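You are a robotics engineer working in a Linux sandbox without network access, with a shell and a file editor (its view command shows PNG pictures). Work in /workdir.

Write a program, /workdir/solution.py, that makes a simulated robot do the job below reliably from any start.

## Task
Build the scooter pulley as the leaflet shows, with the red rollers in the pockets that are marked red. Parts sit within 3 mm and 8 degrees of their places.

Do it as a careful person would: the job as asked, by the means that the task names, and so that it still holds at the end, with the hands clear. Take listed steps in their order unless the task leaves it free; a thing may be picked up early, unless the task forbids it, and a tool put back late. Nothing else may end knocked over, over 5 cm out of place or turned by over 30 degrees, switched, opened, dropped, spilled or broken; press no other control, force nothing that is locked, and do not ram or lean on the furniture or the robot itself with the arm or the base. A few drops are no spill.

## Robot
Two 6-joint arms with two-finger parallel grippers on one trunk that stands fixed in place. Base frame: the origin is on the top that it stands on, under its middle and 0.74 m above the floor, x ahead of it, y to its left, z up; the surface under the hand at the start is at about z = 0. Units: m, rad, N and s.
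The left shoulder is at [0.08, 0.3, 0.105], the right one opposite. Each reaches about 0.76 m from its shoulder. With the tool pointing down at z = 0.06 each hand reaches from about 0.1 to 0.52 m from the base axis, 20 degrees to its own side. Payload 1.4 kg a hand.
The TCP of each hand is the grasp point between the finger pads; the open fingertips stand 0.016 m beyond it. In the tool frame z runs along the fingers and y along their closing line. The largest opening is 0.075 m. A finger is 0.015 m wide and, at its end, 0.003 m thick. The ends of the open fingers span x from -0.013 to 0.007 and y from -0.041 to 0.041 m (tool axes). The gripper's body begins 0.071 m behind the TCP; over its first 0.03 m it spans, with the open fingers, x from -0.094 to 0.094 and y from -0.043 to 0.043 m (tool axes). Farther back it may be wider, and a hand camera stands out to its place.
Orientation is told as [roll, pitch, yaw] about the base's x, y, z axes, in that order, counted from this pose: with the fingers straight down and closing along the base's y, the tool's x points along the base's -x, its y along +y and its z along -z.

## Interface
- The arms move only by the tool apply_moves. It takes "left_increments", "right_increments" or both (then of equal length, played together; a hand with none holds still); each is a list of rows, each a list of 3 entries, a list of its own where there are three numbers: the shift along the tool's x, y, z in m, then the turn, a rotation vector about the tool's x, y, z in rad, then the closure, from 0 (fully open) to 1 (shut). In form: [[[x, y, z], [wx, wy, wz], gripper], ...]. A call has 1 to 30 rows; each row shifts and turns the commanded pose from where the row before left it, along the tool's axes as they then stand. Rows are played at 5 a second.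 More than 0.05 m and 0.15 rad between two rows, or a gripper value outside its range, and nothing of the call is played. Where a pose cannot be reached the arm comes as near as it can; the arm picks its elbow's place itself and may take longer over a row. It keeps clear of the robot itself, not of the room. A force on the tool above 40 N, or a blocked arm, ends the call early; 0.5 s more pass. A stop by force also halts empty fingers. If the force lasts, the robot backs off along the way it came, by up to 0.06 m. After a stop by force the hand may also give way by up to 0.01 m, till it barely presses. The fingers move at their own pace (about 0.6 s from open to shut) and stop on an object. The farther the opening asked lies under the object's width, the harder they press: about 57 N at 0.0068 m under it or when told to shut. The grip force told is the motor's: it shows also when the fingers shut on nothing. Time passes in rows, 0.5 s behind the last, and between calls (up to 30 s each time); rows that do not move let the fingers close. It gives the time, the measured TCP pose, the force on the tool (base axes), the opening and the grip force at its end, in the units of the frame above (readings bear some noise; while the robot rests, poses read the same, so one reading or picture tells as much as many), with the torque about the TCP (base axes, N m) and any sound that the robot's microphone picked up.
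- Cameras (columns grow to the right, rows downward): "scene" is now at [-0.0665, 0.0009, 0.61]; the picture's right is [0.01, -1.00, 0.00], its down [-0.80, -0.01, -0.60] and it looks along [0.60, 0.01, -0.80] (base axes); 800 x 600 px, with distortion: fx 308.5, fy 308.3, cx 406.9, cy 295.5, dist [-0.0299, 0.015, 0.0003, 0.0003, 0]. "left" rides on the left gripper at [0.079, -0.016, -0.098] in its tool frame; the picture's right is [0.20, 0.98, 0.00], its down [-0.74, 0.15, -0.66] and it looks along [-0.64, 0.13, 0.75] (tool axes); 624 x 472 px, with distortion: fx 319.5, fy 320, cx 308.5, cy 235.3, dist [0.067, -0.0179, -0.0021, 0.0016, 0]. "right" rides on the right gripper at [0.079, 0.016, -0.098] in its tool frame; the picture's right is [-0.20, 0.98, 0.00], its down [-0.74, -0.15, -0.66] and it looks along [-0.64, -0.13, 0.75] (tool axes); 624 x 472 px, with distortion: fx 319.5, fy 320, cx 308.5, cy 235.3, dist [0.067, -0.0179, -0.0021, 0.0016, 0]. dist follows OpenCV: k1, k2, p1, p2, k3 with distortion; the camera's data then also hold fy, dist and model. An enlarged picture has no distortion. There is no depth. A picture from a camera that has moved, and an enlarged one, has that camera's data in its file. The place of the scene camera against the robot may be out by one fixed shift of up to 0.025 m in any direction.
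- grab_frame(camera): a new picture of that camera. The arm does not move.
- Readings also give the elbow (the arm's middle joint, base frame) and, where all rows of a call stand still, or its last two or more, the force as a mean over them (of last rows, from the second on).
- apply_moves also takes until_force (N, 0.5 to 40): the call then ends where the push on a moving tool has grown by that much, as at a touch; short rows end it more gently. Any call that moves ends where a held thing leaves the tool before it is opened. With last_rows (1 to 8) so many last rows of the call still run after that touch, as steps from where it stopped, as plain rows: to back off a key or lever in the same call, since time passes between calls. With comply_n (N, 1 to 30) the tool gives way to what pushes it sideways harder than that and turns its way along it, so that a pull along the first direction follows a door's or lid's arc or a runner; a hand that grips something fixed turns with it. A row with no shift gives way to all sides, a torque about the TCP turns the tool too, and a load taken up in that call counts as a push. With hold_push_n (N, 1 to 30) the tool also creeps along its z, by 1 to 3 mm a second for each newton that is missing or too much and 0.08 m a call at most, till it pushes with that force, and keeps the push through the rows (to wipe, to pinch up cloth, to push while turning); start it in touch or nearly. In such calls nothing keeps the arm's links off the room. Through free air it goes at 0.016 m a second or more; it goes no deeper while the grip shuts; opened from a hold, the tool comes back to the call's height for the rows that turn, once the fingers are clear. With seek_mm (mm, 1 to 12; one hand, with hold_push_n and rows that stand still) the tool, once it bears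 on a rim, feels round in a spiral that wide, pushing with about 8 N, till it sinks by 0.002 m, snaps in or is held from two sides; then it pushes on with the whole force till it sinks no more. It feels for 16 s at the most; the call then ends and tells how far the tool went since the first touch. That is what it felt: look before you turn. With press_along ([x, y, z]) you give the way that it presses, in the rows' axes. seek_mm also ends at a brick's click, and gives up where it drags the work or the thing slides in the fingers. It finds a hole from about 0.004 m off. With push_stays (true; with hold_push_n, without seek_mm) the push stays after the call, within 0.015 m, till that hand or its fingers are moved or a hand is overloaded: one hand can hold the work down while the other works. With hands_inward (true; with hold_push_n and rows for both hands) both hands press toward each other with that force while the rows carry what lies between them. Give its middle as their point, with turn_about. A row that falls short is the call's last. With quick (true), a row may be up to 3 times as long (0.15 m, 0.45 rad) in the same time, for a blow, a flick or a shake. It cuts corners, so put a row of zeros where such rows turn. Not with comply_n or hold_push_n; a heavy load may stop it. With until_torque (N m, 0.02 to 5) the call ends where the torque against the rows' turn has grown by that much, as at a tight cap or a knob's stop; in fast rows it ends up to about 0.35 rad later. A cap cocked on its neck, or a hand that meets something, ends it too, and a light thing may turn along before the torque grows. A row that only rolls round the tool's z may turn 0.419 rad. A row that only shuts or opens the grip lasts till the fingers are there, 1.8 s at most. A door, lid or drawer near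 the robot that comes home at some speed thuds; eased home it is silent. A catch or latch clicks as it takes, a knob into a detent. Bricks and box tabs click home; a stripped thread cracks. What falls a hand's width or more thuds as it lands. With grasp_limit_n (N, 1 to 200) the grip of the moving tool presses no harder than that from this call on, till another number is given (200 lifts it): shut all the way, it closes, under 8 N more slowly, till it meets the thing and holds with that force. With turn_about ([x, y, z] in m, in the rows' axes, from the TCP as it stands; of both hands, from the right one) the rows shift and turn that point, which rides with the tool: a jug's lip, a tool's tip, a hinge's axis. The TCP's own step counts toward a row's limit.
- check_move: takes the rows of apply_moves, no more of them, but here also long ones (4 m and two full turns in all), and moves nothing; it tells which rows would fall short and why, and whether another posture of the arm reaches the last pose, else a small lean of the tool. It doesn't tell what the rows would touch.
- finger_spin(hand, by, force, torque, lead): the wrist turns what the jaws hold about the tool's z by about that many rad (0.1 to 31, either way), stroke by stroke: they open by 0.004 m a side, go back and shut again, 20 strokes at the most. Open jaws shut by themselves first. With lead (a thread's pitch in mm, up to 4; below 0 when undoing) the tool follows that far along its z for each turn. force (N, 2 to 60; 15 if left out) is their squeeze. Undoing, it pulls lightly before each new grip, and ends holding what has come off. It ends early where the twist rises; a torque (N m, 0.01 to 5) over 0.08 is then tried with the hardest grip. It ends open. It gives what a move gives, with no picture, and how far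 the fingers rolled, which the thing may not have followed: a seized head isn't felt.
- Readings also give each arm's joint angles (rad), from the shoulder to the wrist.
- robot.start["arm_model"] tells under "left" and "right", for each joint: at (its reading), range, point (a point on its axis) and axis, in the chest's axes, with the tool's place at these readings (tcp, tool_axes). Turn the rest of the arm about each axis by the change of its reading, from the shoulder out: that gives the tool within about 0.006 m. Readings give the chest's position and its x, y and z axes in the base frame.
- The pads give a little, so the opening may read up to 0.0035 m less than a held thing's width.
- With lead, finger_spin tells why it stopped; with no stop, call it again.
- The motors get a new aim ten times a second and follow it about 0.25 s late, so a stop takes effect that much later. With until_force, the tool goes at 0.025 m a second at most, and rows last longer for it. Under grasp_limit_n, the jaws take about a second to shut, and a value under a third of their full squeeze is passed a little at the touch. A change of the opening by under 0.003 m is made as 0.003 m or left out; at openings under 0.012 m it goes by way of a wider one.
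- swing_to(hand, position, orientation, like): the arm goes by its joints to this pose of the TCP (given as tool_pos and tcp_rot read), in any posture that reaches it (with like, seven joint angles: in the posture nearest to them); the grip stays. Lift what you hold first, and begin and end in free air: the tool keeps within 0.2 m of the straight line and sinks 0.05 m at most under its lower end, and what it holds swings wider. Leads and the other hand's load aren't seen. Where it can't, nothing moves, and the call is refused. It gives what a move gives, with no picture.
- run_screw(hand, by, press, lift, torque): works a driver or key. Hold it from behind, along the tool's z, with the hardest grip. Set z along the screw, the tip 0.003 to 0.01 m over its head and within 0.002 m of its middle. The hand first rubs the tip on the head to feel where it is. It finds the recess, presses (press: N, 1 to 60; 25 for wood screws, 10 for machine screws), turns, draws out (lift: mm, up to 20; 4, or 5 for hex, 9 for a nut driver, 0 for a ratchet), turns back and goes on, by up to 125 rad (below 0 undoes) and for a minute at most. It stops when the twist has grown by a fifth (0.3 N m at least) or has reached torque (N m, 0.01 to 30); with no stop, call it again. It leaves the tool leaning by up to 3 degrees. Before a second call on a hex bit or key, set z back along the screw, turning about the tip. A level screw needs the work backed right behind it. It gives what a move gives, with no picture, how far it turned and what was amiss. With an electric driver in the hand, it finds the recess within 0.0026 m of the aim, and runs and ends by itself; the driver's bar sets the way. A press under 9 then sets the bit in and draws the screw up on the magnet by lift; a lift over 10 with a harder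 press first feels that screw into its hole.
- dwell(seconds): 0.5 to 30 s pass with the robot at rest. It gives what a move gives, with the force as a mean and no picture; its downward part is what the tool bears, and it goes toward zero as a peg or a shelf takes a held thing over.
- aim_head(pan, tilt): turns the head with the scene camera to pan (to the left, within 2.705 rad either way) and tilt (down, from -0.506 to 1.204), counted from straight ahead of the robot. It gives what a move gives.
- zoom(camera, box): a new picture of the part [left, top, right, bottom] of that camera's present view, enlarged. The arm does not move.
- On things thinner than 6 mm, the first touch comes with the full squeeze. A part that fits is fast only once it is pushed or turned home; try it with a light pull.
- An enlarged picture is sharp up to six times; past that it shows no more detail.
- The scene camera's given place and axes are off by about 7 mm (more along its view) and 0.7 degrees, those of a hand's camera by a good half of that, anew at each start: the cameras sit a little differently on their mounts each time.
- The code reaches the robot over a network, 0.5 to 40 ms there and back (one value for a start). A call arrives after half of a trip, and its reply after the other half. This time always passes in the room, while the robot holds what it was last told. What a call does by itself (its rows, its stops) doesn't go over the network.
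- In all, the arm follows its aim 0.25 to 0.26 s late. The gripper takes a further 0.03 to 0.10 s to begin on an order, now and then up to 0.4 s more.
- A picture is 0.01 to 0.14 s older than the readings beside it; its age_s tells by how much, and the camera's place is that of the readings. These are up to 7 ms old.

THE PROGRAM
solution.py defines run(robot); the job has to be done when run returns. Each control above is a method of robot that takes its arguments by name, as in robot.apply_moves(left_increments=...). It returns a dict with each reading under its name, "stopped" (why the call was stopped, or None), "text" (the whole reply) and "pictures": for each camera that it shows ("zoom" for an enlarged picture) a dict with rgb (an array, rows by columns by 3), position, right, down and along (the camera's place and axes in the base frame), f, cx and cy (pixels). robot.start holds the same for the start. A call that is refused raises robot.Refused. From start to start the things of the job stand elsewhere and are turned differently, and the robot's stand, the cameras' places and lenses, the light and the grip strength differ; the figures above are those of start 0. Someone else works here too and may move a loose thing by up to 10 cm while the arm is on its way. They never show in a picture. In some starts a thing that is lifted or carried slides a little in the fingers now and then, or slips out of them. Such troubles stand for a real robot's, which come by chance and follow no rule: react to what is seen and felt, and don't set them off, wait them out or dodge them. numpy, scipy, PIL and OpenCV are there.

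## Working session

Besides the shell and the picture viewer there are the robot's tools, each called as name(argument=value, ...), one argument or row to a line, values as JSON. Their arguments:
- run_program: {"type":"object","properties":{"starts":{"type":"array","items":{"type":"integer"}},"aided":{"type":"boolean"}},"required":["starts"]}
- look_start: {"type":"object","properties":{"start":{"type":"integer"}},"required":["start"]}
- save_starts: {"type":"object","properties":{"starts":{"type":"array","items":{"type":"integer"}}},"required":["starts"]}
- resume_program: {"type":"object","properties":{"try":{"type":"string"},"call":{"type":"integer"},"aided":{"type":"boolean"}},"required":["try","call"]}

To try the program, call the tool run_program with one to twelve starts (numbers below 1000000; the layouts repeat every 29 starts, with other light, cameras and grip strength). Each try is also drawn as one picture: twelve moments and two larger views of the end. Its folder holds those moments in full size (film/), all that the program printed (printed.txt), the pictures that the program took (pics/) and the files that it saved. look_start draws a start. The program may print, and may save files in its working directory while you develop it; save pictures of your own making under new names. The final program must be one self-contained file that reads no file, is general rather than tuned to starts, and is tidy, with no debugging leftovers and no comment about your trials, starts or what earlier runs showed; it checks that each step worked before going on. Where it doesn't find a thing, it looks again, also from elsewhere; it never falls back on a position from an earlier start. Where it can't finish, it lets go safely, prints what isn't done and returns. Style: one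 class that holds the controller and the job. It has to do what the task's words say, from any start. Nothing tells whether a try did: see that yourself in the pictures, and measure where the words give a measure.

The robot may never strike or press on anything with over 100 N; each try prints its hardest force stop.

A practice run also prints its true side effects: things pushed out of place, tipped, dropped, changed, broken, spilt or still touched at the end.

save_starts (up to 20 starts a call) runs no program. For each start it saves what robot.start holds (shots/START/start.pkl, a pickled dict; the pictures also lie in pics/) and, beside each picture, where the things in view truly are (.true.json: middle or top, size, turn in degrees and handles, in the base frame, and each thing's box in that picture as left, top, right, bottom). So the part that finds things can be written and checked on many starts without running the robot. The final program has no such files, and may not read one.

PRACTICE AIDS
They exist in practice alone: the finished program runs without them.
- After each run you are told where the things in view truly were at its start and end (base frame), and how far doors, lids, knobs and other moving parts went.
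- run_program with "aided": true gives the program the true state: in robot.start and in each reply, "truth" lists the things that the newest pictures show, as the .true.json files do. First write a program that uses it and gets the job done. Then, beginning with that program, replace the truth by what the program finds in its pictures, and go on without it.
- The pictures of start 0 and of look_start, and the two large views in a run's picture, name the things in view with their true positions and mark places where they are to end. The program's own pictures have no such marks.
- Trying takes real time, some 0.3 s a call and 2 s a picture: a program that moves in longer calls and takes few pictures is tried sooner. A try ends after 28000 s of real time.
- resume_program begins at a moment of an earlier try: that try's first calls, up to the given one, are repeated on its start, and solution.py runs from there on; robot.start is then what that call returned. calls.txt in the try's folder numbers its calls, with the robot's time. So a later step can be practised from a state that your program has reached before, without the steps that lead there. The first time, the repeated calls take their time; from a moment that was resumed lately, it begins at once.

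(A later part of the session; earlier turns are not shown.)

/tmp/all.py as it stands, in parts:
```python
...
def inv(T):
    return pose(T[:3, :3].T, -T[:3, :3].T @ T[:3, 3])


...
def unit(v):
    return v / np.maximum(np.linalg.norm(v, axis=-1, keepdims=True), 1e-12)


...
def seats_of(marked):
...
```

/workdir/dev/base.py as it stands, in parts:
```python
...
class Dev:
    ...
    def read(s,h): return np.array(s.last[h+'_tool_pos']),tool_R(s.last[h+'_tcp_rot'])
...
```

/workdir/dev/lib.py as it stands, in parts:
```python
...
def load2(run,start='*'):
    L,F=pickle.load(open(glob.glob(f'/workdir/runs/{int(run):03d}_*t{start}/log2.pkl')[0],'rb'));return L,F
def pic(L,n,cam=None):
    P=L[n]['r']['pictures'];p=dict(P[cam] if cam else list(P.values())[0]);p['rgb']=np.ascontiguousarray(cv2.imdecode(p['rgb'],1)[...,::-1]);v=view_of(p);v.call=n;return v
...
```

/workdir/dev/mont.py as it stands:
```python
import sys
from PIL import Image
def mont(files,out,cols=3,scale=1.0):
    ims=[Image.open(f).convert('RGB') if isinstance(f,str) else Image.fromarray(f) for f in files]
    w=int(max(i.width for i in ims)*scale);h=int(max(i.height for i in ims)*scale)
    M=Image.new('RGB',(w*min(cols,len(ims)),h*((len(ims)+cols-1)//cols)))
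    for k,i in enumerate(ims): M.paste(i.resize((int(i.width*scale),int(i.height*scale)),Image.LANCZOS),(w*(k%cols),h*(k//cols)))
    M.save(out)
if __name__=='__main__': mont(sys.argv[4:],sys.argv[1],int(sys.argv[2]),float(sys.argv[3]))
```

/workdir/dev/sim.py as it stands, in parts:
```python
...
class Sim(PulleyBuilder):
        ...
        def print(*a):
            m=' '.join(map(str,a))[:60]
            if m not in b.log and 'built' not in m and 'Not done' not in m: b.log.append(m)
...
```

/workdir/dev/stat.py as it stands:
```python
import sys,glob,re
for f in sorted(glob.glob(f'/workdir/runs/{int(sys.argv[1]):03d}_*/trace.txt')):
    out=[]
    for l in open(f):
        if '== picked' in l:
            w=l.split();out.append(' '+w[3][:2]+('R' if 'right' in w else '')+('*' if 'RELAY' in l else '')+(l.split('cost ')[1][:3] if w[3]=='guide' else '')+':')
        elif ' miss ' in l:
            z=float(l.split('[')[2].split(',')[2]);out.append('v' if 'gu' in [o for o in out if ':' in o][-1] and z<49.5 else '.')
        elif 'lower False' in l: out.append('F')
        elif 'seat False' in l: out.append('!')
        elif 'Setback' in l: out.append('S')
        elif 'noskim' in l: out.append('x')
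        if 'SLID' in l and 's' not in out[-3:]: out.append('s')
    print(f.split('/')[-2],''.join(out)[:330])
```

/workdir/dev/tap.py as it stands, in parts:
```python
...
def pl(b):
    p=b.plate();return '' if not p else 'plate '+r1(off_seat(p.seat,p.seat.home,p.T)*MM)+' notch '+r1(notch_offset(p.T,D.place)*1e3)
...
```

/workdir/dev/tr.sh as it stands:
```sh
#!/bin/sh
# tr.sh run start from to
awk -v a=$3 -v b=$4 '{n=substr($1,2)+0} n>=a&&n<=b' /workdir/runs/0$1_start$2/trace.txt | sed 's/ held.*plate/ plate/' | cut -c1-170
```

run_program(
  starts=[5,6,7,8,10,11,12,13,14,15,17,18],
  aided=true,
)

```text
start 5: the program ran to its end; ended at 623 s after 371 calls; force stops 0; side effects: none; picture: runs/019_start5/film.png
truly, at the start (base frame, m): red roller middle [0.278, 0.125, 0.024], turned -46.0 degrees; yellow roller middle [0.456, 0.3, 0.024], turned -46.0 degrees; red roller middle [0.238, 0.087, 0.024], turned -46.0 degrees; yellow roller middle [0.496, 0.339, 0.024], turned -46.0 degrees; red roller middle [0.199, 0.048, 0.024], turned -46.0 degrees; yellow roller middle [0.535, 0.377, 0.024], turned -46.0 degrees; pulley boss middle [0.485, 0.22, 0.029], turned 75.0 degrees; ramp plate middle [0.619, 0.291, 0.03], turned -136.0 degrees; guide shoe middle [0.617, 0.181, 0.023], turned -7.0 degrees; guide shoe middle [0.446, -0.002, 0.023], turned -179.0 degrees; guide shoe middle [0.212, -0.027, 0.023], turned 91.0 degrees; pulley sheave middle [0.413, 0.166, 0.037], turned -136.0 degrees; pulley board middle [0.427, 0.152, 0.015], turned -136.0 degrees; leaflet middle [0.628, -0.019, 0.133], turned -136.0 degrees
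truly, at the end (base frame, m): yellow roller middle [0.433, 0.181, 0.034], turned 35.0 degrees; yellow roller middle [0.416, 0.14, 0.034], turned -84.0 degrees; yellow roller middle [0.39, 0.176, 0.034], turned 156.0 degrees; pulley boss middle [0.413, 0.166, 0.029], turned 76.0 degrees; ramp plate middle [0.414, 0.165, 0.051], turned -144.0 degrees; guide shoe middle [0.453, 0.17, 0.049], turned 6.0 degrees; guide shoe middle [0.39, 0.198, 0.049], turned 126.0 degrees; guide shoe middle [0.397, 0.129, 0.049], turned -114.0 degrees
[292] Setback: the guide shoe does not go into its seat
[369] The pulley is built.

start 6: the program ran to its end; ended at 563 s after 327 calls; force stops 0; side effects: none; picture: runs/019_start6/film.png
truly, at the start (base frame, m): red roller middle [0.207, 0.149, 0.024], turned 2.0 degrees; yellow roller middle [0.197, 0.399, 0.024], turned 2.0 degrees; red roller middle [0.209, 0.094, 0.024], turned 2.0 degrees; yellow roller middle [0.195, 0.454, 0.024], turned 2.0 degrees; red roller middle [0.211, 0.039, 0.024], turned 2.0 degrees; yellow roller middle [0.193, 0.509, 0.024], turned 2.0 degrees; pulley boss middle [0.42, 0.165, 0.029], turned -43.0 degrees; ramp plate middle [0.313, 0.514, 0.03], turned -88.0 degrees; guide shoe middle [0.332, 0.188, 0.023], turned -24.0 degrees; guide shoe middle [0.347, 0.398, 0.023], turned -155.0 degrees; guide shoe middle [0.405, 0.053, 0.023], turned -43.0 degrees; pulley sheave middle [0.267, 0.277, 0.037], turned -88.0 degrees; pulley board middle [0.287, 0.278, 0.015], turned -88.0 degrees; leaflet middle [0.542, 0.288, 0.133], turned -88.0 degrees
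truly, at the end (base frame, m): yellow roller middle [0.266, 0.302, 0.034], turned 90.0 degrees; yellow roller middle [0.245, 0.263, 0.034], turned -150.0 degrees; yellow roller middle [0.289, 0.264, 0.034], turned -30.0 degrees; pulley boss middle [0.267, 0.276, 0.029], turned -37.0 degrees; ramp plate middle [0.266, 0.277, 0.051], turned -89.0 degrees; guide shoe middle [0.287, 0.242, 0.049], turned -59.0 degrees; guide shoe middle [0.226, 0.276, 0.049], turned -180.0 degrees; guide shoe middle [0.286, 0.312, 0.049], turned 61.0 degrees; pulley sheave middle [0.266, 0.276, 0.037], turned -90.0 degrees; pulley board middle [0.287, 0.278, 0.015], turned -88.0 degrees
[73] Setback: the red roller is no longer where it was seen
[323] The pulley is built.

start 7: the program ran to its end; ended at 550 s after 318 calls; force stops 0; side effects: none; picture: runs/019_start7/film.png
truly, at the start (base frame, m): red roller middle [0.262, 0.093, 0.024], turned -43.0 degrees; yellow roller middle [0.434, 0.274, 0.024], turned -43.0 degrees; red roller middle [0.225, 0.053, 0.024], turned -43.0 degrees; yellow roller middle [0.472, 0.315, 0.024], turned -43.0 degrees; red roller middle [0.187, 0.013, 0.024], turned -43.0 degrees; yellow roller middle [0.509, 0.355, 0.024], turned -43.0 degrees; pulley boss middle [0.313, 0.041, 0.029], turned 162.0 degrees; ramp plate middle [0.597, 0.272, 0.03], turned -133.0 degrees; guide shoe middle [0.563, 0.101, 0.023], turned -84.0 degrees; guide shoe middle [0.358, -0.088, 0.023], turned -43.0 degrees; guide shoe middle [0.276, -0.139, 0.023], turned 39.0 degrees; pulley sheave middle [0.396, 0.139, 0.037], turned -133.0 degrees; pulley board middle [0.41, 0.125, 0.015], turned -133.0 degrees; leaflet middle [0.595,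 -0.05, 0.133], turned -133.0 degrees
truly, at the end (base frame, m): yellow roller middle [0.371, 0.147, 0.034], turned 162.0 degrees; yellow roller middle [0.401, 0.115, 0.034], turned -75.0 degrees; yellow roller middle [0.414, 0.157, 0.034], turned -137.0 degrees; pulley boss middle [0.395, 0.139, 0.029], turned 158.0 degrees; ramp plate middle [0.396, 0.14, 0.051], turned -18.0 degrees; guide shoe middle [0.369, 0.169, 0.049], turned 134.0 degrees; guide shoe middle [0.435, 0.148, 0.049], turned 13.0 degrees; guide shoe middle [0.384, 0.101, 0.049], turned -108.0 degrees
[315] The pulley is built.

start 8: the program ran to its end; ended at 563 s after 313 calls; force stops 0; side effects: none; picture: runs/019_start8/film.png
truly, at the start (base frame, m): red roller middle [0.252, 0.085, 0.024], turned -42.0 degrees; yellow roller middle [0.419, 0.271, 0.024], turned -42.0 degrees; red roller middle [0.215, 0.045, 0.024], turned -42.0 degrees; yellow roller middle [0.456, 0.312, 0.024], turned -42.0 degrees; red roller middle [0.179, 0.004, 0.024], turned -42.0 degrees; yellow roller middle [0.493, 0.353, 0.024], turned -42.0 degrees; pulley boss middle [0.273, -0.018, 0.029], turned 173.0 degrees; ramp plate middle [0.582, 0.273, 0.03], turned -132.0 degrees; guide shoe middle [0.527, 0.075, 0.023], turned 93.0 degrees; guide shoe middle [0.332, 0.004, 0.023], turned 93.0 degrees; guide shoe middle [0.316, -0.12, 0.023], turned -91.0 degrees; pulley sheave middle [0.384, 0.135, 0.037], turned -132.0 degrees; pulley board middle [0.399, 0.121, 0.015], turned -132.0 degrees; leaflet middle [0.575, -0.066, 0.133], turned -132.0 degrees
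truly, at the end (base frame, m): yellow roller middle [0.359, 0.141, 0.034], turned -11.0 degrees; yellow roller middle [0.401, 0.154, 0.034], turned 46.0 degrees; yellow roller middle [0.391, 0.111, 0.034], turned -73.0 degrees; pulley boss middle [0.384, 0.135, 0.029], turned 177.0 degrees; ramp plate middle [0.385, 0.134, 0.051], turned -133.0 degrees; guide shoe middle [0.355, 0.162, 0.049], turned 137.0 degrees; guide shoe middle [0.375, 0.095, 0.049], turned -103.0 degrees; guide shoe middle [0.423, 0.146, 0.049], turned 17.0 degrees
[61] Setback: the red roller is no longer where it was seen
[310] The pulley is built.

start 10: the program ran to its end; ended at 485 s after 295 calls; force stops 0; side effects: none; picture: runs/019_start10/film.png
truly, at the start (base frame, m): red roller middle [0.215, 0.148, 0.024], turned -1.0 degrees; yellow roller middle [0.218, 0.398, 0.024], turned -1.0 degrees; red roller middle [0.214, 0.093, 0.024], turned -1.0 degrees; yellow roller middle [0.219, 0.453, 0.024], turned -1.0 degrees; red roller middle [0.213, 0.038, 0.024], turned -1.0 degrees; yellow roller middle [0.22, 0.508, 0.024], turned -1.0 degrees; pulley boss middle [0.384, 0.33, 0.029], turned 143.0 degrees; ramp plate middle [0.34, 0.506, 0.03], turned -91.0 degrees; guide shoe middle [0.394, 0.121, 0.023], turned -50.0 degrees; guide shoe middle [0.41, 0.184, 0.023], turned -128.0 degrees; guide shoe middle [0.296, 0.014, 0.023], turned 10.0 degrees; pulley sheave middle [0.282, 0.272, 0.037], turned -91.0 degrees; pulley board middle [0.302, 0.272, 0.015], turned -91.0 degrees
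truly, at the end (base frame, m): yellow roller middle [0.259, 0.26, 0.034], turned -154.0 degrees; yellow roller middle [0.283, 0.298, 0.034], turned -94.0 degrees; pulley boss middle [0.281, 0.272, 0.029], turned 136.0 degrees; ramp plate middle [0.281, 0.272, 0.051], turned -93.0 degrees; guide shoe middle [0.299, 0.236, 0.049], turned -64.0 degrees; guide shoe middle [0.303, 0.306, 0.049], turned 56.0 degrees; guide shoe middle [0.241, 0.274, 0.049], turned 177.0 degrees; pulley sheave middle [0.281, 0.272, 0.037], turned -94.0 degrees
[291] The pulley is built.

start 11: the program ran to its end; ended at 344 s after 198 calls; force stops 0; side effects: none; picture: runs/019_start11/film.png
truly, at the start (base frame, m): red roller middle [0.236, 0.08, 0.024], turned -43.0 degrees; yellow roller middle [0.407, 0.263, 0.024], turned -43.0 degrees; red roller middle [0.198, 0.04, 0.024], turned -43.0 degrees; yellow roller middle [0.445, 0.303, 0.024], turned -43.0 degrees; red roller middle [0.161, 0.0, 0.024], turned -43.0 degrees; yellow roller middle [0.482, 0.343, 0.024], turned -43.0 degrees; pulley boss middle [0.462, 0.024, 0.029], turned -158.0 degrees; ramp plate middle [0.57, 0.261, 0.03], turned -133.0 degrees; guide shoe middle [0.392, -0.034, 0.023], turned -143.0 degrees; guide shoe middle [0.44, 0.208, 0.023], turned 17.0 degrees; guide shoe middle [0.214, -0.103, 0.023], turned -171.0 degrees; pulley sheave middle [0.369, 0.127, 0.037], turned -133.0 degrees; pulley board middle [0.384, 0.113, 0.015], turned -133.0 degrees; leaflet middle [0.578, -0.055, 0.133], turned -135.0 degrees
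truly, at the end (base frame, m): red roller middle [0.351, 0.108, 0.034], turned -134.0 degrees; yellow roller middle [0.376, 0.103, 0.041], turned -150.0 degrees; red roller middle [0.362, 0.152, 0.034], turned -74.0 degrees; yellow roller middle [0.344, 0.133, 0.034], turned 165.0 degrees; red roller middle [0.394, 0.12, 0.034], turned -14.0 degrees; yellow roller middle [0.386, 0.145, 0.034], turned 46.0 degrees; pulley boss middle [0.369, 0.127, 0.029], turned -156.0 degrees; ramp plate middle [0.57, 0.261, 0.03], turned -133.0 degrees; guide shoe middle [0.392, -0.034, 0.023], turned -143.0 degrees; guide shoe middle [0.44, 0.208, 0.023], turned 17.0 degrees; guide shoe middle [0.214, -0.103, 0.023], turned -171.0 degrees
[178] Setback: the yellow roller is out of reach
[183] Setback: the yellow roller is out of reach
[186] Setback: the yellow roller is out of reach
[189] Setback: the yellow roller is out of reach
[192] Setback: the yellow roller is out of reach
[195] Setback: the yellow roller is out of reach
[198] Setback: the yellow roller is out of reach
[198] Stopped: the yellow roller is out of reach
[198] Not done: ramp plate, guide shoe, guide shoe, guide shoe, yellow roller

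start 12: the program ran to its end; ended at 557 s after 335 calls; force stops 0; side effects: none; picture: runs/019_start12/film.png
truly, at the start (base frame, m): red roller middle [0.27, 0.143, 0.024], turned -51.0 degrees; yellow roller middle [0.463, 0.302, 0.024], turned -51.0 degrees; red roller middle [0.228, 0.108, 0.024], turned -51.0 degrees; yellow roller middle [0.506, 0.337, 0.024], turned -51.0 degrees; red roller middle [0.185, 0.073, 0.024], turned -51.0 degrees; yellow roller middle [0.548, 0.372, 0.024], turned -51.0 degrees; pulley boss middle [0.486, 0.254, 0.029], turned -74.0 degrees; ramp plate middle [0.625, 0.279, 0.03], turned -141.0 degrees; guide shoe middle [0.48, 0.078, 0.023], turned 50.0 degrees; guide shoe middle [0.537, 0.159, 0.023], turned -33.0 degrees; guide shoe middle [0.292, -0.048, 0.023], turned -155.0 degrees; pulley sheave middle [0.408, 0.172, 0.037], turned -141.0 degrees; pulley board middle [0.421, 0.157, 0.015], turned -141.0 degrees; leaflet middle [0.583, -0.04, 0.133], turned -141.0 degrees
truly, at the end (base frame, m): yellow roller middle [0.412, 0.147, 0.034], turned -81.0 degrees; yellow roller middle [0.384, 0.181, 0.034], turned 160.0 degrees; yellow roller middle [0.428, 0.188, 0.034], turned 39.0 degrees; pulley boss middle [0.408, 0.172, 0.029], turned -74.0 degrees; ramp plate middle [0.408, 0.172, 0.051], turned -140.0 degrees; guide shoe middle [0.448, 0.179, 0.049], turned 9.0 degrees; guide shoe middle [0.382, 0.203, 0.049], turned 130.0 degrees; guide shoe middle [0.394, 0.135, 0.049], turned -111.0 degrees
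[332] The pulley is built.

start 13: the program ran to its end; ended at 1487 s after 935 calls; force stops 0; side effects: none; picture: runs/019_start13/film.png
truly, at the start (base frame, m): red roller middle [0.294, 0.116, 0.024], turned -48.0 degrees; yellow roller middle [0.481, 0.282, 0.024], turned -48.0 degrees; red roller middle [0.253, 0.08, 0.024], turned -48.0 degrees; yellow roller middle [0.522, 0.319, 0.024], turned -48.0 degrees; red roller middle [0.212, 0.043, 0.024], turned -48.0 degrees; yellow roller middle [0.563, 0.355, 0.024], turned -48.0 degrees; pulley boss middle [0.492, 0.009, 0.029], turned 124.0 degrees; ramp plate middle [0.643, 0.265, 0.03], turned -138.0 degrees; guide shoe middle [0.625, 0.137, 0.023], turned -125.0 degrees; guide shoe middle [0.408, -0.049, 0.023], turned -12.0 degrees; guide shoe middle [0.195, -0.058, 0.023], turned -121.0 degrees; pulley sheave middle [0.431, 0.15, 0.037], turned -138.0 degrees; pulley board middle [0.444, 0.135, 0.015], turned -138.0 degrees; leaflet middle [0.613, -0.055, 0.133], turned -138.0 degrees
truly, at the end (base frame, m): yellow roller middle [0.45, 0.167, 0.034], turned 42.0 degrees; yellow roller middle [0.406, 0.159, 0.034], turned 161.0 degrees; yellow roller middle [0.436, 0.125, 0.034], turned 101.0 degrees; pulley boss middle [0.431, 0.15, 0.029], turned 145.0 degrees; ramp plate middle [0.431, 0.151, 0.051], turned -19.0 degrees; guide shoe middle [0.405, 0.181, 0.049], turned 131.0 degrees; guide shoe middle [0.471, 0.158, 0.049], turned 11.0 degrees; guide shoe middle [0.418, 0.112, 0.049], turned -109.0 degrees
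[75] Setback: the red roller is no longer where it was seen
[194] Setback: a move ended early: stopped in row 8 (left hand): the held thing left the tool; the commanded p
[362] Setback: no ramp plate is to be seen
[503] Setback: no ramp plate is to be seen
[643] Setback: no ramp plate is to be seen
[782] Setback: no ramp plate is to be seen
[932] The pulley is built.

start 14: the program ran to its end; ended at 623 s after 364 calls; force stops 0; side effects: none; picture: runs/019_start14/film.png
truly, at the start (base frame, m): red roller middle [0.28, 0.13, 0.024], turned -51.0 degrees; yellow roller middle [0.474, 0.286, 0.024], turned -51.0 degrees; red roller middle [0.237, 0.095, 0.024], turned -51.0 degrees; yellow roller middle [0.517, 0.321, 0.024], turned -51.0 degrees; red roller middle [0.194, 0.061, 0.024], turned -51.0 degrees; yellow roller middle [0.56, 0.355, 0.024], turned -51.0 degrees; pulley boss middle [0.525, 0.274, 0.029], turned 156.0 degrees; ramp plate middle [0.636, 0.261, 0.03], turned -141.0 degrees; guide shoe middle [0.486, 0.075, 0.023], turned -91.0 degrees; guide shoe middle [0.369, 0.093, 0.023], turned 51.0 degrees; guide shoe middle [0.187, -0.037, 0.023], turned -173.0 degrees; pulley sheave middle [0.418, 0.157, 0.037], turned -141.0 degrees; pulley board middle [0.43, 0.142, 0.015], turned -141.0 degrees; leaflet middle [0.59, -0.057, 0.133], turned -141.0 degrees
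truly, at the end (base frame, m): yellow roller middle [0.42, 0.131, 0.034], turned 95.0 degrees; yellow roller middle [0.394, 0.167, 0.034], turned -24.0 degrees; yellow roller middle [0.439, 0.172, 0.034], turned -144.0 degrees; pulley boss middle [0.418, 0.157, 0.029], turned 149.0 degrees; ramp plate middle [0.419, 0.157, 0.051], turned -144.0 degrees; guide shoe middle [0.458, 0.161, 0.049], turned 6.0 degrees; guide shoe middle [0.394, 0.19, 0.049], turned 126.0 degrees; guide shoe middle [0.402, 0.119, 0.049], turned -116.0 degrees
[58] Setback: the red roller is no longer where it was seen
[362] The pulley is built.

start 15: the program ran to its end; ended at 405 s after 216 calls; force stops 0; side effects: none; picture: runs/019_start15/film.png
truly, at the start (base frame, m): red roller middle [0.25, 0.09, 0.024], turned -39.0 degrees; yellow roller middle [0.408, 0.284, 0.024], turned -39.0 degrees; red roller middle [0.216, 0.047, 0.024], turned -39.0 degrees; yellow roller middle [0.443, 0.327, 0.024], turned -39.0 degrees; red roller middle [0.181, 0.005, 0.024], turned -39.0 degrees; yellow roller middle [0.477, 0.369, 0.024], turned -39.0 degrees; pulley boss middle [0.393, -0.071, 0.029], turned 138.0 degrees; ramp plate middle [0.571, 0.293, 0.03], turned -129.0 degrees; guide shoe middle [0.273, 0.0, 0.023], turned -92.0 degrees; guide shoe middle [0.463, 0.095, 0.023], turned 125.0 degrees; guide shoe middle [0.14, -0.065, 0.023], turned -127.0 degrees; pulley sheave middle [0.38, 0.146, 0.037], turned -129.0 degrees; pulley board middle [0.395, 0.133, 0.015], turned -129.0 degrees; leaflet middle [0.593, -0.027, 0.133], turned -129.0 degrees
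truly, at the end (base frame, m): red roller middle [0.405, 0.141, 0.034], turned -10.0 degrees; yellow roller middle [0.355, 0.15, 0.034], turned 172.0 degrees; red roller middle [0.364, 0.126, 0.034], turned -128.0 degrees; yellow roller middle [0.329, 0.181, 0.022], turned 75.0 degrees; red roller middle [0.371, 0.17, 0.034], turned 109.0 degrees; yellow roller middle [0.396, 0.165, 0.034], turned 52.0 degrees; pulley boss middle [0.38, 0.145, 0.029], turned 148.0 degrees; ramp plate middle [0.571, 0.293, 0.03], turned -129.0 degrees; guide shoe middle [0.273, 0.0, 0.023], turned -92.0 degrees; guide shoe middle [0.463, 0.095, 0.023], turned 125.0 degrees; guide shoe middle [0.14, -0.065, 0.023], turned -127.0 degrees
[62] Setback: the red roller is no longer where it was seen
[142] Setback: a move ended early: stopped in row 28 (left hand): the held thing left the tool; the commanded 
[195] Setback: the yellow roller is out of reach
[201] Setback: the yellow roller is out of reach
[204] Setback: the yellow roller is out of reach
[207] Setback: the yellow roller is out of reach
[210] Setback: the yellow roller is out of reach
[213] Setback: the yellow roller is out of reach
[216] Setback: the yellow roller is out of reach
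[216] Stopped: the yellow roller is out of reach
[216] Not done: yellow roller, ramp plate, guide shoe, guide shoe, guide shoe

start 17: the program ran to its end; ended at 529 s after 311 calls; force stops 0; side effects: none; picture: runs/019_start17/film.png
truly, at the start (base frame, m): red roller middle [0.292, 0.116, 0.024], turned -51.0 degrees; yellow roller middle [0.487, 0.273, 0.024], turned -51.0 degrees; red roller middle [0.249, 0.081, 0.024], turned -51.0 degrees; yellow roller middle [0.53, 0.307, 0.024], turned -51.0 degrees; red roller middle [0.206, 0.047, 0.024], turned -51.0 degrees; yellow roller middle [0.572, 0.341, 0.024], turned -51.0 degrees; pulley boss middle [0.534, 0.118, 0.029], turned 144.0 degrees; ramp plate middle [0.648, 0.248, 0.03], turned -141.0 degrees; guide shoe middle [0.471, 0.243, 0.023], turned 5.0 degrees; guide shoe middle [0.314, 0.086, 0.023], turned 175.0 degrees; guide shoe middle [0.209, -0.074, 0.023], turned -164.0 degrees; pulley sheave middle [0.43, 0.143, 0.037], turned -141.0 degrees; pulley board middle [0.443, 0.128, 0.015], turned -141.0 degrees; leaflet middle [0.603, -0.071, 0.133], turned -141.0 degrees
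truly, at the end (base frame, m): yellow roller middle [0.436, 0.119, 0.034], turned -78.0 degrees; yellow roller middle [0.405, 0.152, 0.034], turned -18.0 degrees; yellow roller middle [0.45, 0.161, 0.034], turned -138.0 degrees; pulley boss middle [0.43, 0.144, 0.029], turned 145.0 degrees; ramp plate middle [0.431, 0.145, 0.051], turned -18.0 degrees; guide shoe middle [0.47, 0.153, 0.049], turned 12.0 degrees; guide shoe middle [0.403, 0.174, 0.049], turned 132.0 degrees; guide shoe middle [0.418, 0.106, 0.049], turned -108.0 degrees
[58] Setback: a move ended early: stopped in row 7 (left hand): the held thing left the tool; the commanded po
[309] The pulley is built.

start 18: the program ran to its end; ended at 525 s after 301 calls; force stops 0; side effects: none; picture: runs/019_start18/film.png
truly, at the start (base frame, m): red roller middle [0.26, 0.099, 0.024], turned -41.0 degrees; yellow roller middle [0.424, 0.288, 0.024], turned -41.0 degrees; red roller middle [0.223, 0.058, 0.024], turned -41.0 degrees; yellow roller middle [0.46, 0.329, 0.024], turned -41.0 degrees; red roller middle [0.187, 0.016, 0.024], turned -41.0 degrees; yellow roller middle [0.496, 0.371, 0.024], turned -41.0 degrees; pulley boss middle [0.383, -0.039, 0.029], turned 51.0 degrees; ramp plate middle [0.587, 0.291, 0.03], turned -131.0 degrees; guide shoe middle [0.259, -0.011, 0.023], turned 150.0 degrees; guide shoe middle [0.307, 0.091, 0.023], turned -119.0 degrees; guide shoe middle [0.187, -0.104, 0.023], turned 103.0 degrees; pulley sheave middle [0.391, 0.151, 0.037], turned -131.0 degrees; pulley board middle [0.406, 0.137, 0.015], turned -131.0 degrees; leaflet middle [0.594, -0.046, 0.133], turned -131.0 degrees
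truly, at the end (base frame, m): yellow roller middle [0.399, 0.127, 0.034], turned -70.0 degrees; yellow roller middle [0.408, 0.171, 0.034], turned -131.0 degrees; yellow roller middle [0.366, 0.156, 0.034], turned 167.0 degrees; pulley boss middle [0.391, 0.151, 0.029], turned 56.0 degrees; ramp plate middle [0.391, 0.151, 0.051], turned -131.0 degrees; guide shoe middle [0.36, 0.177, 0.049], turned 139.0 degrees; guide shoe middle [0.383, 0.112, 0.049], turned -101.0 degrees; guide shoe middle [0.429, 0.164, 0.049], turned 19.0 degrees
[299] The pulley is built.
```

```bash
cd /workdir; python dev/stat.py 19; dev/tr.sh 19 11 140 190; echo; dev/tr.sh 19 15 135 201;echo; dev/tr.sh 19 13 185 830 | head -30; dev/tr.sh 19 5 235 312
```

```text
019_start10  bo:.. re:.. re:... re:.. ye:.. ye:.. ye:.. ra:.... gu0.4:..v gu0.5:..v gu1.0:...vvv
019_start11  bo:... re:.... re:.. re:.. ye:.. ye:x...! ye:..SSSSSSS
019_start12  bo:.. re:.. re:... re:... ye:x.. ye:.. ye:.s. ra:.....s..! ra:... gu0.4:...v gu0.6:..v gu*7.6: gu0.6:..vvv
019_start13  bo:.. re:..S re:.. re:... ye:.. ye:.. ye:xxxx.. ra:xSSSSS ra:x...... gu1.6:...v gu2.2:..vvs gu*9.1: gu0.7:..vv
019_start14  bo:...S re:.. re:xx... re:.... ye:x... ye:.. ye:.. ra:... gu0.5:...v! gu0.7:...vvv gu1.1:...vvvvv gu3.7: gu0.1:..v
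019_start15  bo:....S re:.. re:... re:.... ye:S ye:.. ye:.s.SSSSSSS
019_start17  bo:.. re:xxxS re:xxx... re:.. re:.. ye:xxx... ye:x... ye:... ra:x... gu1.2:...v gu1.2:..vvv gu1.2:...vvv
019_start18  bo:... re:... re:.. re:..s. ye:.. ye:... ye:... ra:xxx..s. gu0.1:..v gu1.1:..vvv gu*5.6: gu0.9:..vv
019_start5  bo:... re:... re:xxx... re:... ye:x... ye:.. ye:... ra:.... gu0.7:..v gu1.5:..vv gu*7.8:.s..F.s.vvsvvvsFS ra:..... gu0.5:...vvv
019_start6  bo:.. re:..S re:.. re*:xxxxxx re:.. ye:... ye:.. ye:.. ra:... gu0.1:..vv gu0.7:..vs gu0.5:..vvv
019_start7  bo:..... re:xx... re:... re:.. ye:x... ye:.. ye:...s ra:...... gu0.7:..v gu1.9:..vvv gu*4.6: gu0.5:..vvv
019_start8  bo:...S re:.. re:.... re:... ye:... ye:.. ye:.... ra:...s...s gu0.4:..v gu1.8:..vv gu3.5:..vsvv
[143] == picked yellow roller left  cost 0.5 gap 13.0 at [-4.2,-0.0,14.3] t 256.3
[143]   noskim
[147]   miss [-0.5,-1.6,45.1,-0.4,-0.0,-0.2] q 0.74 0.73 held [-0.3,0.3,1.0,0.0,0.0,0.1]  
[149]   miss [-1.7,1.6,32.2,-0.4,-0.1,0.4] q 0.75 0.73 held [-0.2,0.3,1.0,0.2,-0.0,0.1]  
[152]   miss [0.0,-0.7,34.4,0.2,0.1,-0.1] q 0.75 0.74 held [-0.4,0.4,1.2,-0.0,0.0,0.1]  
[154]   lower True [-0.3,-1.1,28.5,0.2,0.1,0.0] [1.2, 0.3, 6.6]
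[159]   seat False [1.0,-2.4,21.5,-1.3,-0.0,3.1] 0.72 [0.3  0.31 0.34 0.31] 
[166] == picked yellow roller left  cost 0.53 gap 13.0 at [-3.8,0.0,13.7] t 296.3
[170]   miss [1.3,-0.2,49.4,0.0,0.0,0.1] q 0.75 0.84 held [-0.8,0.3,-0.6,0.0,-0.0,0.2]  
[172]   miss [1.1,0.5,33.4,-0.0,-0.1,-0.1] q 0.75 0.81 held [-0.9,0.3,-0.4,0.1,-0.0,0.1]  
[173]   lower True [-0.3,0.1,25.6,-0.1,-0.1,-0.1] [0.9, 0.3, 2.8]
[178]   seat True [-2.1,0.2,18.9,-0.2,0.0,1.6] 0.75 [0.73 0.71 0.71 0.68] 
[178] Setback: the yellow roller is out of reach
[183] survey ram0.67 yel0.53 gui0.74 gui0.67 gui0.60
[183] Setback: the yellow roller is out of reach
[186] survey ram0.67 yel0.53 gui0.73 gui0.67 gui0.60
[186] Setback: the yellow roller is out of reach
[189] survey ram0.67 yel0.55 gui0.73 gui0.67 gui0.61
[189] Setback: the yellow roller is out of reach

[135]   seat True [-2.4,-0.2,20.0,1.0,0.0,-0.0] 0.77 [0.76 0.75 0.73 0.76] 
[141] == picked yellow roller left  cost 0.53 gap 13.2 at [-3.3,-0.0,14.5] t 269.7
[142] ROBOT apply_moves ['stopped in row 28 (left hand): the held thing left the tool; the commanded pose is now the measured one']
[142] Setback: a move ended early: stopped in row 28 (left hand): the held thing left the tool; the commanded pose is now the measured one
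[153] survey ram0.69 yel0.76 yel0.74 yel0.68 gui0.76 gui0.71 gui0.64
[160] == picked yellow roller left  cost 0.74 gap 13.0 at [-3.8,0.0,14.5] t 308.4
[163]   miss [-0.2,-2.0,48.7,0.2,-0.2,0.0] q 0.76 0.8 held [-0.4,0.2,-1.3,0.1,-0.0,-0.0]  
[167]   miss [-0.0,-0.7,33.4,-0.0,-0.3,0.1] q 0.77 0.83 held [-0.2,0.1,-1.4,0.1,-0.0,0.0]  
[168]   lower True [0.1,-0.1,25.9,-0.0,0.1,-0.1] [1.7, -0.9, 2.2]
[173]   seat True [-2.4,-0.3,18.7,-1.7,0.0,2.5] 0.73 [0.78 0.78 0.76 0.71] 
[180] == picked yellow roller left  cost 0.53 gap 13.2 at [-3.8,-0.0,15.7] t 342.7
[184]   miss [-3.1,0.1,47.4,0.1,0.7,0.2] q 0.78 0.79 held [-2.7,0.1,-1.6,-0.1,0.0,0.2] SLID 
[189]   miss [0.3,0.0,34.1,-0.1,-0.1,0.3] q 0.8 0.79 held [-2.8,0.2,-1.5,-0.1,0.0,0.1] SLID 
[190]   lower True [1.0,0.3,26.4,0.1,-0.1,0.3] [-0.6, 0.2, 0.0]
[195]   seat True [-2.1,-0.3,18.9,0.5,0.0,2.0] 0.71 [0.69 0.57 0.58 0.58] 
[195] Setback: the yellow roller is out of reach
[201] survey ram0.69 yel0.69 gui0.75 gui0.71 gui0.64
[201] Setback: the yellow roller is out of reach

[186]   seat True [-2.0,0.3,18.9,0.6,-0.0,0.4] 0.71 [0.74 0.72 0.69 0.68] 
[193] == picked ramp plate left  cost 2.13 gap 25.2 at [-11.0,-0.0,23.0] t 348.9
[193]   noskim
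[194] ROBOT apply_moves ['stopped in row 8 (left hand): the held thing left the tool; the commanded pose is now the measured one']
[194] Setback: a move ended early: stopped in row 8 (left hand): the held thing left the tool; the commanded pose is now the measured one
[204] survey gui0.68 gui0.67 gui0.66
[207] survey gui0.71 gui0.67 gui0.66
[362] Setback: no ramp plate is to be seen
[368] survey gui0.69 gui0.67 gui0.66
[371] survey gui0.68 gui0.67 gui0.66
[503] Setback: no ramp plate is to be seen
[509] survey gui0.70 gui0.67 gui0.67
[512] survey gui0.68 gui0.67 gui0.66
[643] Setback: no ramp plate is to be seen
[649] survey gui0.68 gui0.66 gui0.66
[652] survey gui0.69 gui0.67 gui0.66
[782] Setback: no ramp plate is to be seen
[788] survey gui0.68 gui0.67 gui0.66
[791] survey gui0.69 gui0.67 gui0.65
[803] == picked ramp plate left  cost 0.61 gap 25.0 at [-6.3,0.0,23.9] t 1264.1
[803]   noskim
[807]   miss [1.6,4.8,48.5,2.0,-1.1,0.0] q 0.66 0.72 held [1.7,-0.1,-0.3,0.7,0.3,0.4]  
[815]   miss [0.0,-0.5,30.6,0.5,0.2,0.3] q 0.69 0.69 held [1.7,-0.1,-0.6,0.9,-0.0,0.6]  
[820]   miss [0.8,-0.7,28.8,0.1,-0.4,-0.3] q 0.69 0.72 held [1.7,-0.2,-0.7,0.9,-0.0,0.7]  
[823]   miss [0.7,-0.4,29.6,-0.2,-0.2,0.0] q 0.69 0.72 held [1.7,-0.2,-0.7,0.9,0.1,0.7]  
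[826]   miss [-0.7,-0.4,29.1,-0.1,0.3,0.1] q 0.69 0.69 held [1.7,-0.1,-0.6,0.8,-0.1,0.6]  
[830]   miss [-0.2,0.1,29.4,0.2,-0.0,0.2] q 0.68 0.7 held [1.7,-0.1,-0.6,0.8,-0.3,0.6]  
[236]   miss [0.4,-0.0,53.4,0.1,0.3,0.2] q 0.71 0.8 plate [-0.1,-0.3,28.5,-0.0,-0.1,-0.2] notch [-0.1,-0.4]
[240]   miss [1.8,-0.3,36.8,-0.6,0.3,-0.7] q 0.66 0.73 plate [-0.4,-0.3,28.8,-0.4,2.2,-0.7] notch [-0.4,-0.8]
[244]   miss [1.7,-0.4,34.5,-0.6,1.0,0.3] q 0.67 0.59 plate [-0.8,-0.2,28.8,-0.2,1.9,0.0] notch [-0.9,-0.2]
[244]   lower True [1.7,-0.4,34.5,-0.6,1.0,0.3] [0.7, -0.9, 2.1]
[249]   seat True [2.2,-0.2,33.6,-0.2,-1.2,-0.5] 0.68 [0.6  0.6  0.6  0.84 0.83 0.84 0.79] plate [-0.8,0.6,28.4,-0.1,-0.2,-0.9] notch [-0.8,-0.1]
[255] == picked guide shoe left RELAY cost 7.86 gap 15.0 at [-3.4,-0.0,17.2] t 430.3
[258]   miss [2.0,0.0,70.0,-0.1,2.4,0.1] q 0.72 0.81 plate [-0.7,0.6,28.4,-0.0,0.1,-0.7] notch [-0.2,-1.4]
[261]   miss [0.8,0.5,52.8,-0.1,-0.0,0.4] q 0.69 0.8 plate [-0.7,0.5,28.4,0.2,0.0,-0.8] notch [-0.1,-1.5]
[265]   miss [6.5,-4.7,49.8,-0.4,-1.2,-0.1] q 0.68 0.78 plate [-0.6,0.8,28.4,-0.0,0.1,-0.6] notch [-0.3,-1.4]
[265]   lower False [6.5,-4.7,49.8,-0.4,-1.2,-0.1] [-2.4, -0.7, 11.4]
[267]   miss [0.6,1.6,51.9,0.1,0.2,-0.1] q 0.71 0.79 plate [-0.7,0.6,28.4,0.2,0.1,-0.8] notch [-0.2,-1.5]
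[271]   miss [0.5,0.2,53.3,-0.2,0.1,-0.1] q 0.7 0.8 plate [-0.7,0.6,28.3,0.2,0.1,-0.8] notch [-0.1,-1.4]
[275]   miss [6.2,0.3,36.8,0.4,-0.2,2.4] q 0.65 0.71 plate [-0.0,0.5,28.8,1.9,-0.9,1.4] notch [-0.5,0.7]
[279]   miss [5.7,0.1,36.9,0.2,-0.3,0.8] q 0.68 0.77 plate [0.1,0.5,28.7,1.9,-0.9,1.2] notch [-0.6,0.7]
[283]   miss [6.1,0.2,36.7,0.2,-0.2,0.4] q 0.69 0.72 plate [0.2,0.5,28.7,2.0,-1.0,1.2] notch [-0.6,0.8]
[287]   miss [6.0,0.2,36.6,-0.2,0.1,0.5] q 0.69 0.78 plate [0.1,0.4,28.7,2.3,-0.9,1.2] notch [-0.5,0.8]
[291]   miss [6.0,0.3,36.7,0.3,0.0,0.3] q 0.68 0.79 plate [0.1,0.4,28.7,2.1,-1.0,1.4] notch [-0.5,0.9]
[292]   lower False [6.4,-0.2,43.0,0.2,0.0,-0.1] [-0.9, -0.3, -0.8]
[292] Setback: the guide shoe does not go into its seat
[310] == picked ramp plate left  cost 1.67 gap 25.2 at [-5.1,-0.0,21.6] t 525.6
[311]   miss [0.6,0.6,28.4,0.1,0.0,2.4] q 0.72 0.67 held [-0.8,-0.1,2.3,0.4,1.1,-1.2]  
```

```bash
cd /workdir && cat > /tmp/a.py <<'E'
exec(open('dev/lib.py').read())
L,F=load2(19,13)
last=None
for n,e in enumerate(L):
    if e['r'] and 190<n<805:
        for t in e['r'].get('truth') or []:
            if t['name']=='ramp plate':
                k=(t['centre'],t['yaw'],t.get('tilt'))
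                if k!=last: print(n,k);last=k
ims=[pic(L,202).rgb[::1,::1]]
fs=sorted([f for f in F if f['name']=='ramp plate' and 207<f['call']<803],key=lambda f:-f['q'])
seen=[]
for f in fs:
    if f['call'] not in seen: seen.append(f['call']);print(f['call'],round(f['q'],2),(f['camera']@f['seen'])[:3,3]) if len(seen)<8 else 0
ims=[cv2.resize(ims[0],(480,360))]+[cv2.resize(pic(L,c).rgb,(480,360)) for c in seen[:2]]
L,F=load2(19,11);ims+=[cv2.resize(pic(L,c).rgb,(480,360)) for c in (159,178)]
L,F=load2(19,15);ims+=[cv2.resize(pic(L,c).rgb,(480,360)) for c in (199,)]
mont(ims,'pics/m.png',3)
E
python /tmp/a.py
```

```text
191 ([0.643, 0.265, 0.03], -138.0, 0)
193 ([0.644, 0.265, 0.03], -138.0, 0)
194 ([0.616, 0.262, 0.031], -144.0, 11)
803 ([0.615, 0.262, 0.031], -144.0, 11)
804 ([0.497, 0.223, 0.065], 85.0, 27)
801 0.7 [0.6327 0.2535 0.0245]
773 0.43 [ 0.5595 -0.0635 -0.0004]
494 0.42 [ 0.5637 -0.0588  0.0001]
634 0.41 [ 0.5609 -0.0611  0.0004]
552 0.29 [0.6282 0.2554 0.0256]
247 0.29 [0.6286 0.2565 0.0252]
411 0.28 [0.6284 0.2557 0.0257]
```

View /workdir/pics/m.png

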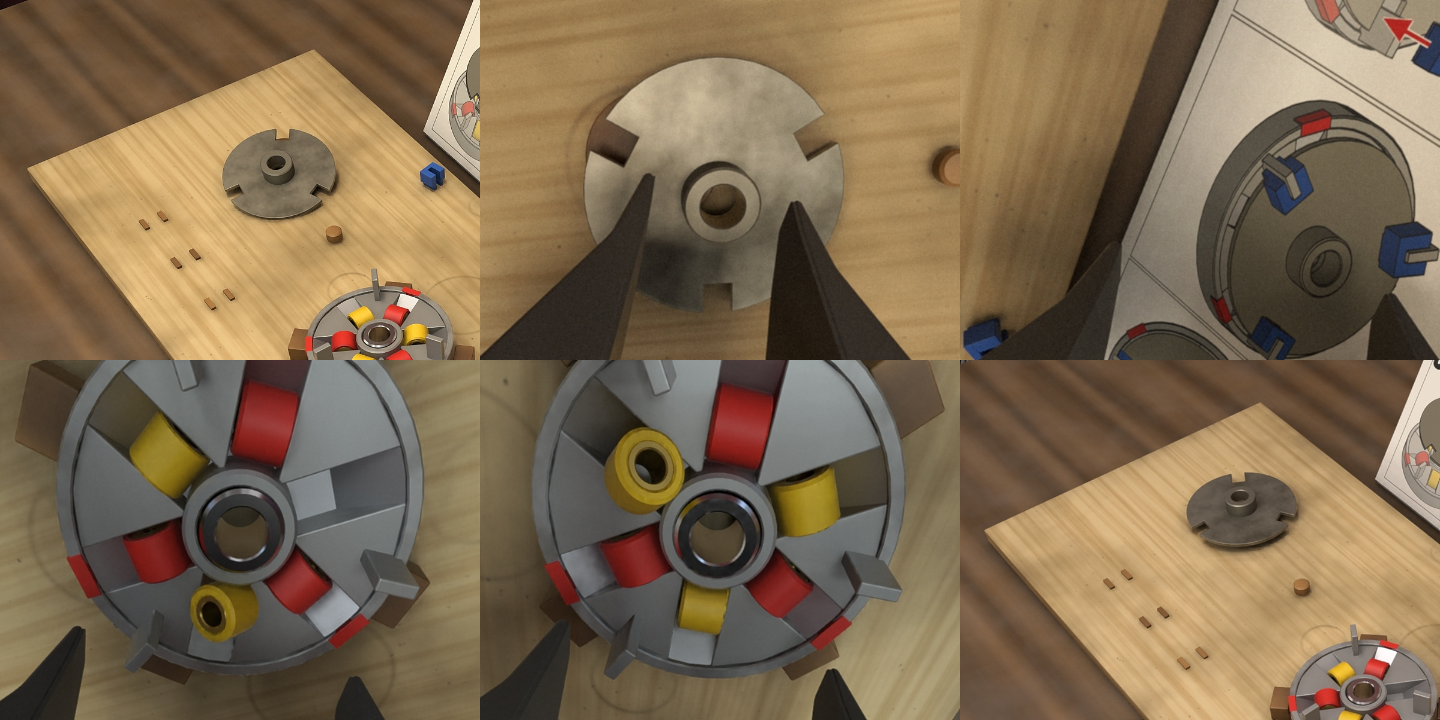

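```bash
cd /workdir && cat > /tmp/a.py <<'E'
import glob,re,numpy as np
from collections import defaultdict
Z=defaultdict(list)
for f in sorted(glob.glob('runs/01[789]*/trace.txt')):
    lastn=0
    for l in open(f):
        if l[0]!='[': continue
        n=int(l[1:l.index(']')])
        if 'picked' in l: k=l.split()[3][:2].replace('ye','re')
        if ' miss ' in l: lastn=n;m=l.split()[2]
        if ' lower ' in l and k!='gu':
            v=eval(l.split()[3]);Z[k].append((v[2],n-lastn,l.split()[2][0],eval(m)[1],v[1]))
for k in Z:
    z=sorted(Z[k]);print(k,len(z),np.percentile([a[0] for a in z],[0,10,50,90]),z[-12:])
exec(open('dev/lib.py').read())
R=[]
seats=seats_of((0,2,4))[-3:]
for st in (5,6,7,8,10,12,14,17,18):
    L,F=load2(19,st);see={f['call']:f for f in F if f['tag']=='see'}
    for f in F:
        if f['tag']=='load' and f['name']=='guide shoe' and f['call'] in see:
            into=inv(see[f['call']]['seen']);T=into@f['seen'];p=T[:3,3];pl=min(seats,key=lambda s:np.linalg.norm(s.home[:3,3]-p))
            if p[2]<.04:
                ray=pl.axes[:3,:3].T@unit(p-into[:3,3]);R.append(np.r_[ray,(inv(pl.home)@T)[:3,3]*1e3,f['q'],st])
R=np.array(R);A=np.c_[R[:,0],np.ones(len(R))];x=np.linalg.lstsq(A,R[:,3],rcond=None)[0];print(len(R),x,(R[:,3]-A@x).std())
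print(R[np.argsort(R[:,0])][::3][:,[0,3,5,6,7]].T.round(2))
E
python /tmp/a.py; dev/tr.sh 19 14 205 250 | grep -v " miss"; dev/tr.sh 19 12 175 225
```

```text
bo 21 [26.4 27.  27.9 29.3] [(27.8, 1, 'T', -0.3, 0.2), (27.9, 1, 'T', 0.3, -0.5), (28.0, 1, 'T', -0.6, 0.8), (28.1, 1, 'T', -0.2, 0.0), (28.1, 1, 'T', -0.1, -0.4), (28.4, 1, 'T', -0.5, 0.7), (28.4, 1, 'T', -0.2, 0.6), (28.9, 1, 'T', -0.5, -0.2), (29.2, 1, 'T', -0.3, -0.5), (29.3, 1, 'T', -0.1, 0.8), (29.4, 1, 'T', 0.2, 0.7), (30.2, 1, 'T', -0.6, -1.2)]
re 125 [23.8  24.84 26.   27.82] [(28.0, 1, 'T', -0.3, -0.4), (28.0, 1, 'T', 0.7, 1.9), (28.1, 1, 'T', 0.1, 0.8), (28.3, 1, 'T', 0.0, 0.5), (28.4, 1, 'T', 0.5, -0.3), (28.5, 1, 'T', -0.0, -0.2), (28.5, 1, 'T', 0.1, -0.9), (28.5, 1, 'T', 0.5, -0.6), (28.5, 2, 'T', -0.7, -1.1), (28.5, 3, 'T', 0.3, 0.0), (28.6, 2, 'T', 0.2, 0.7), (29.7, 3, 'F', -0.3, 0.9)]
63 [1.8789 0.3943] 0.6020468337710961
[[-0.85 -0.79 -0.52 -0.49 -0.48 -0.47 -0.47 -0.46 -0.45 -0.44  0.43  0.45  0.53  0.58  0.64  0.65  0.65  0.68  0.76  0.76  0.91]
 [-0.68 -1.29 -0.4  -0.36 -0.42 -0.18 -0.24 -0.31 -0.36 -0.35  0.26  0.99  2.33  0.46  1.05  1.52  0.63  0.81  2.93  1.93  3.08]
 [ 3.63  0.65  3.04 -0.64  3.28  1.35  2.95  3.05  2.84  2.84 -1.2  -0.27 -2.07  3.44 -1.12  2.26  3.14  2.92 -0.35 -0.67  2.89]
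 [ 0.7   0.59  0.78  0.74  0.84  0.76  0.74  0.65  0.84  0.75  0.76  0.8   0.82  0.8   0.64  0.8   0.84  0.78  0.81  0.87  0.72]
 [ 8.    5.   12.   18.   17.    5.   10.   14.    6.    6.   10.    7.    6.   18.   14.   14.    5.   17.    7.    8.    5.  ]]
[206]   seat True [-2.1,0.6,18.9,2.2,0.0,1.5] 0.72 [0.73 0.71 0.66 0.65] 
[213] == picked ramp plate left  cost 1.03 gap 24.8 at [-10.1,0.0,22.4] t 391.7
[230]   seat True [-0.3,-0.2,29.0,-0.6,0.1,-0.5] 0.7 [0.75 0.6  0.6 ] 
[236] == picked guide shoe left  cost 0.56 gap 15.2 at [-5.3,0.0,16.6] t 433.0
[248]   lower True [3.4,0.5,33.7,-0.2,1.8,-0.4] [-0.1, 0.0, 0.6]
[179] == picked ramp plate left  cost 0.47 gap 25.1 at [-7.7,-0.0,25.9] t 304.2
[183]   miss [-0.6,8.5,51.7,2.1,0.1,0.2] q 0.68 0.76 held [-1.5,0.0,-4.6,-0.2,0.2,0.1]  
[191]   miss [0.5,-1.0,30.6,0.8,-0.1,0.4] q 0.7 0.76 held [-1.3,-0.0,-4.8,0.0,-0.1,-0.1]  
[194]   miss [-0.1,-0.4,29.5,0.1,0.2,-0.8] q 0.69 0.76 held [-1.4,-0.0,-4.7,-0.3,-0.2,0.5]  
[196]   miss [-1.1,0.0,28.8,-0.3,0.2,0.5] q 0.69 0.75 held [-1.4,-0.0,-4.8,-0.2,-0.1,0.3]  
[200]   miss [-0.2,0.8,29.5,0.3,-0.2,-0.2] q 0.69 0.75 held [-1.3,-0.0,-4.8,-0.1,-0.2,0.2] SLID 
[205]   miss [0.2,-0.6,30.7,0.0,-0.2,0.0] q 0.7 0.76 held [-1.3,-0.1,-4.8,-0.0,-0.2,0.3] SLID 
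[208]   miss [-0.1,0.2,28.9,-0.0,0.2,-0.2] q 0.69 0.75 held [-1.4,-0.0,-4.8,-0.1,-0.3,0.4] SLID 
[213]   seat False [0.7,-0.7,31.3,-1.4,-0.9,-0.2] 0.69 [0.65 0.65 0.65] 
```

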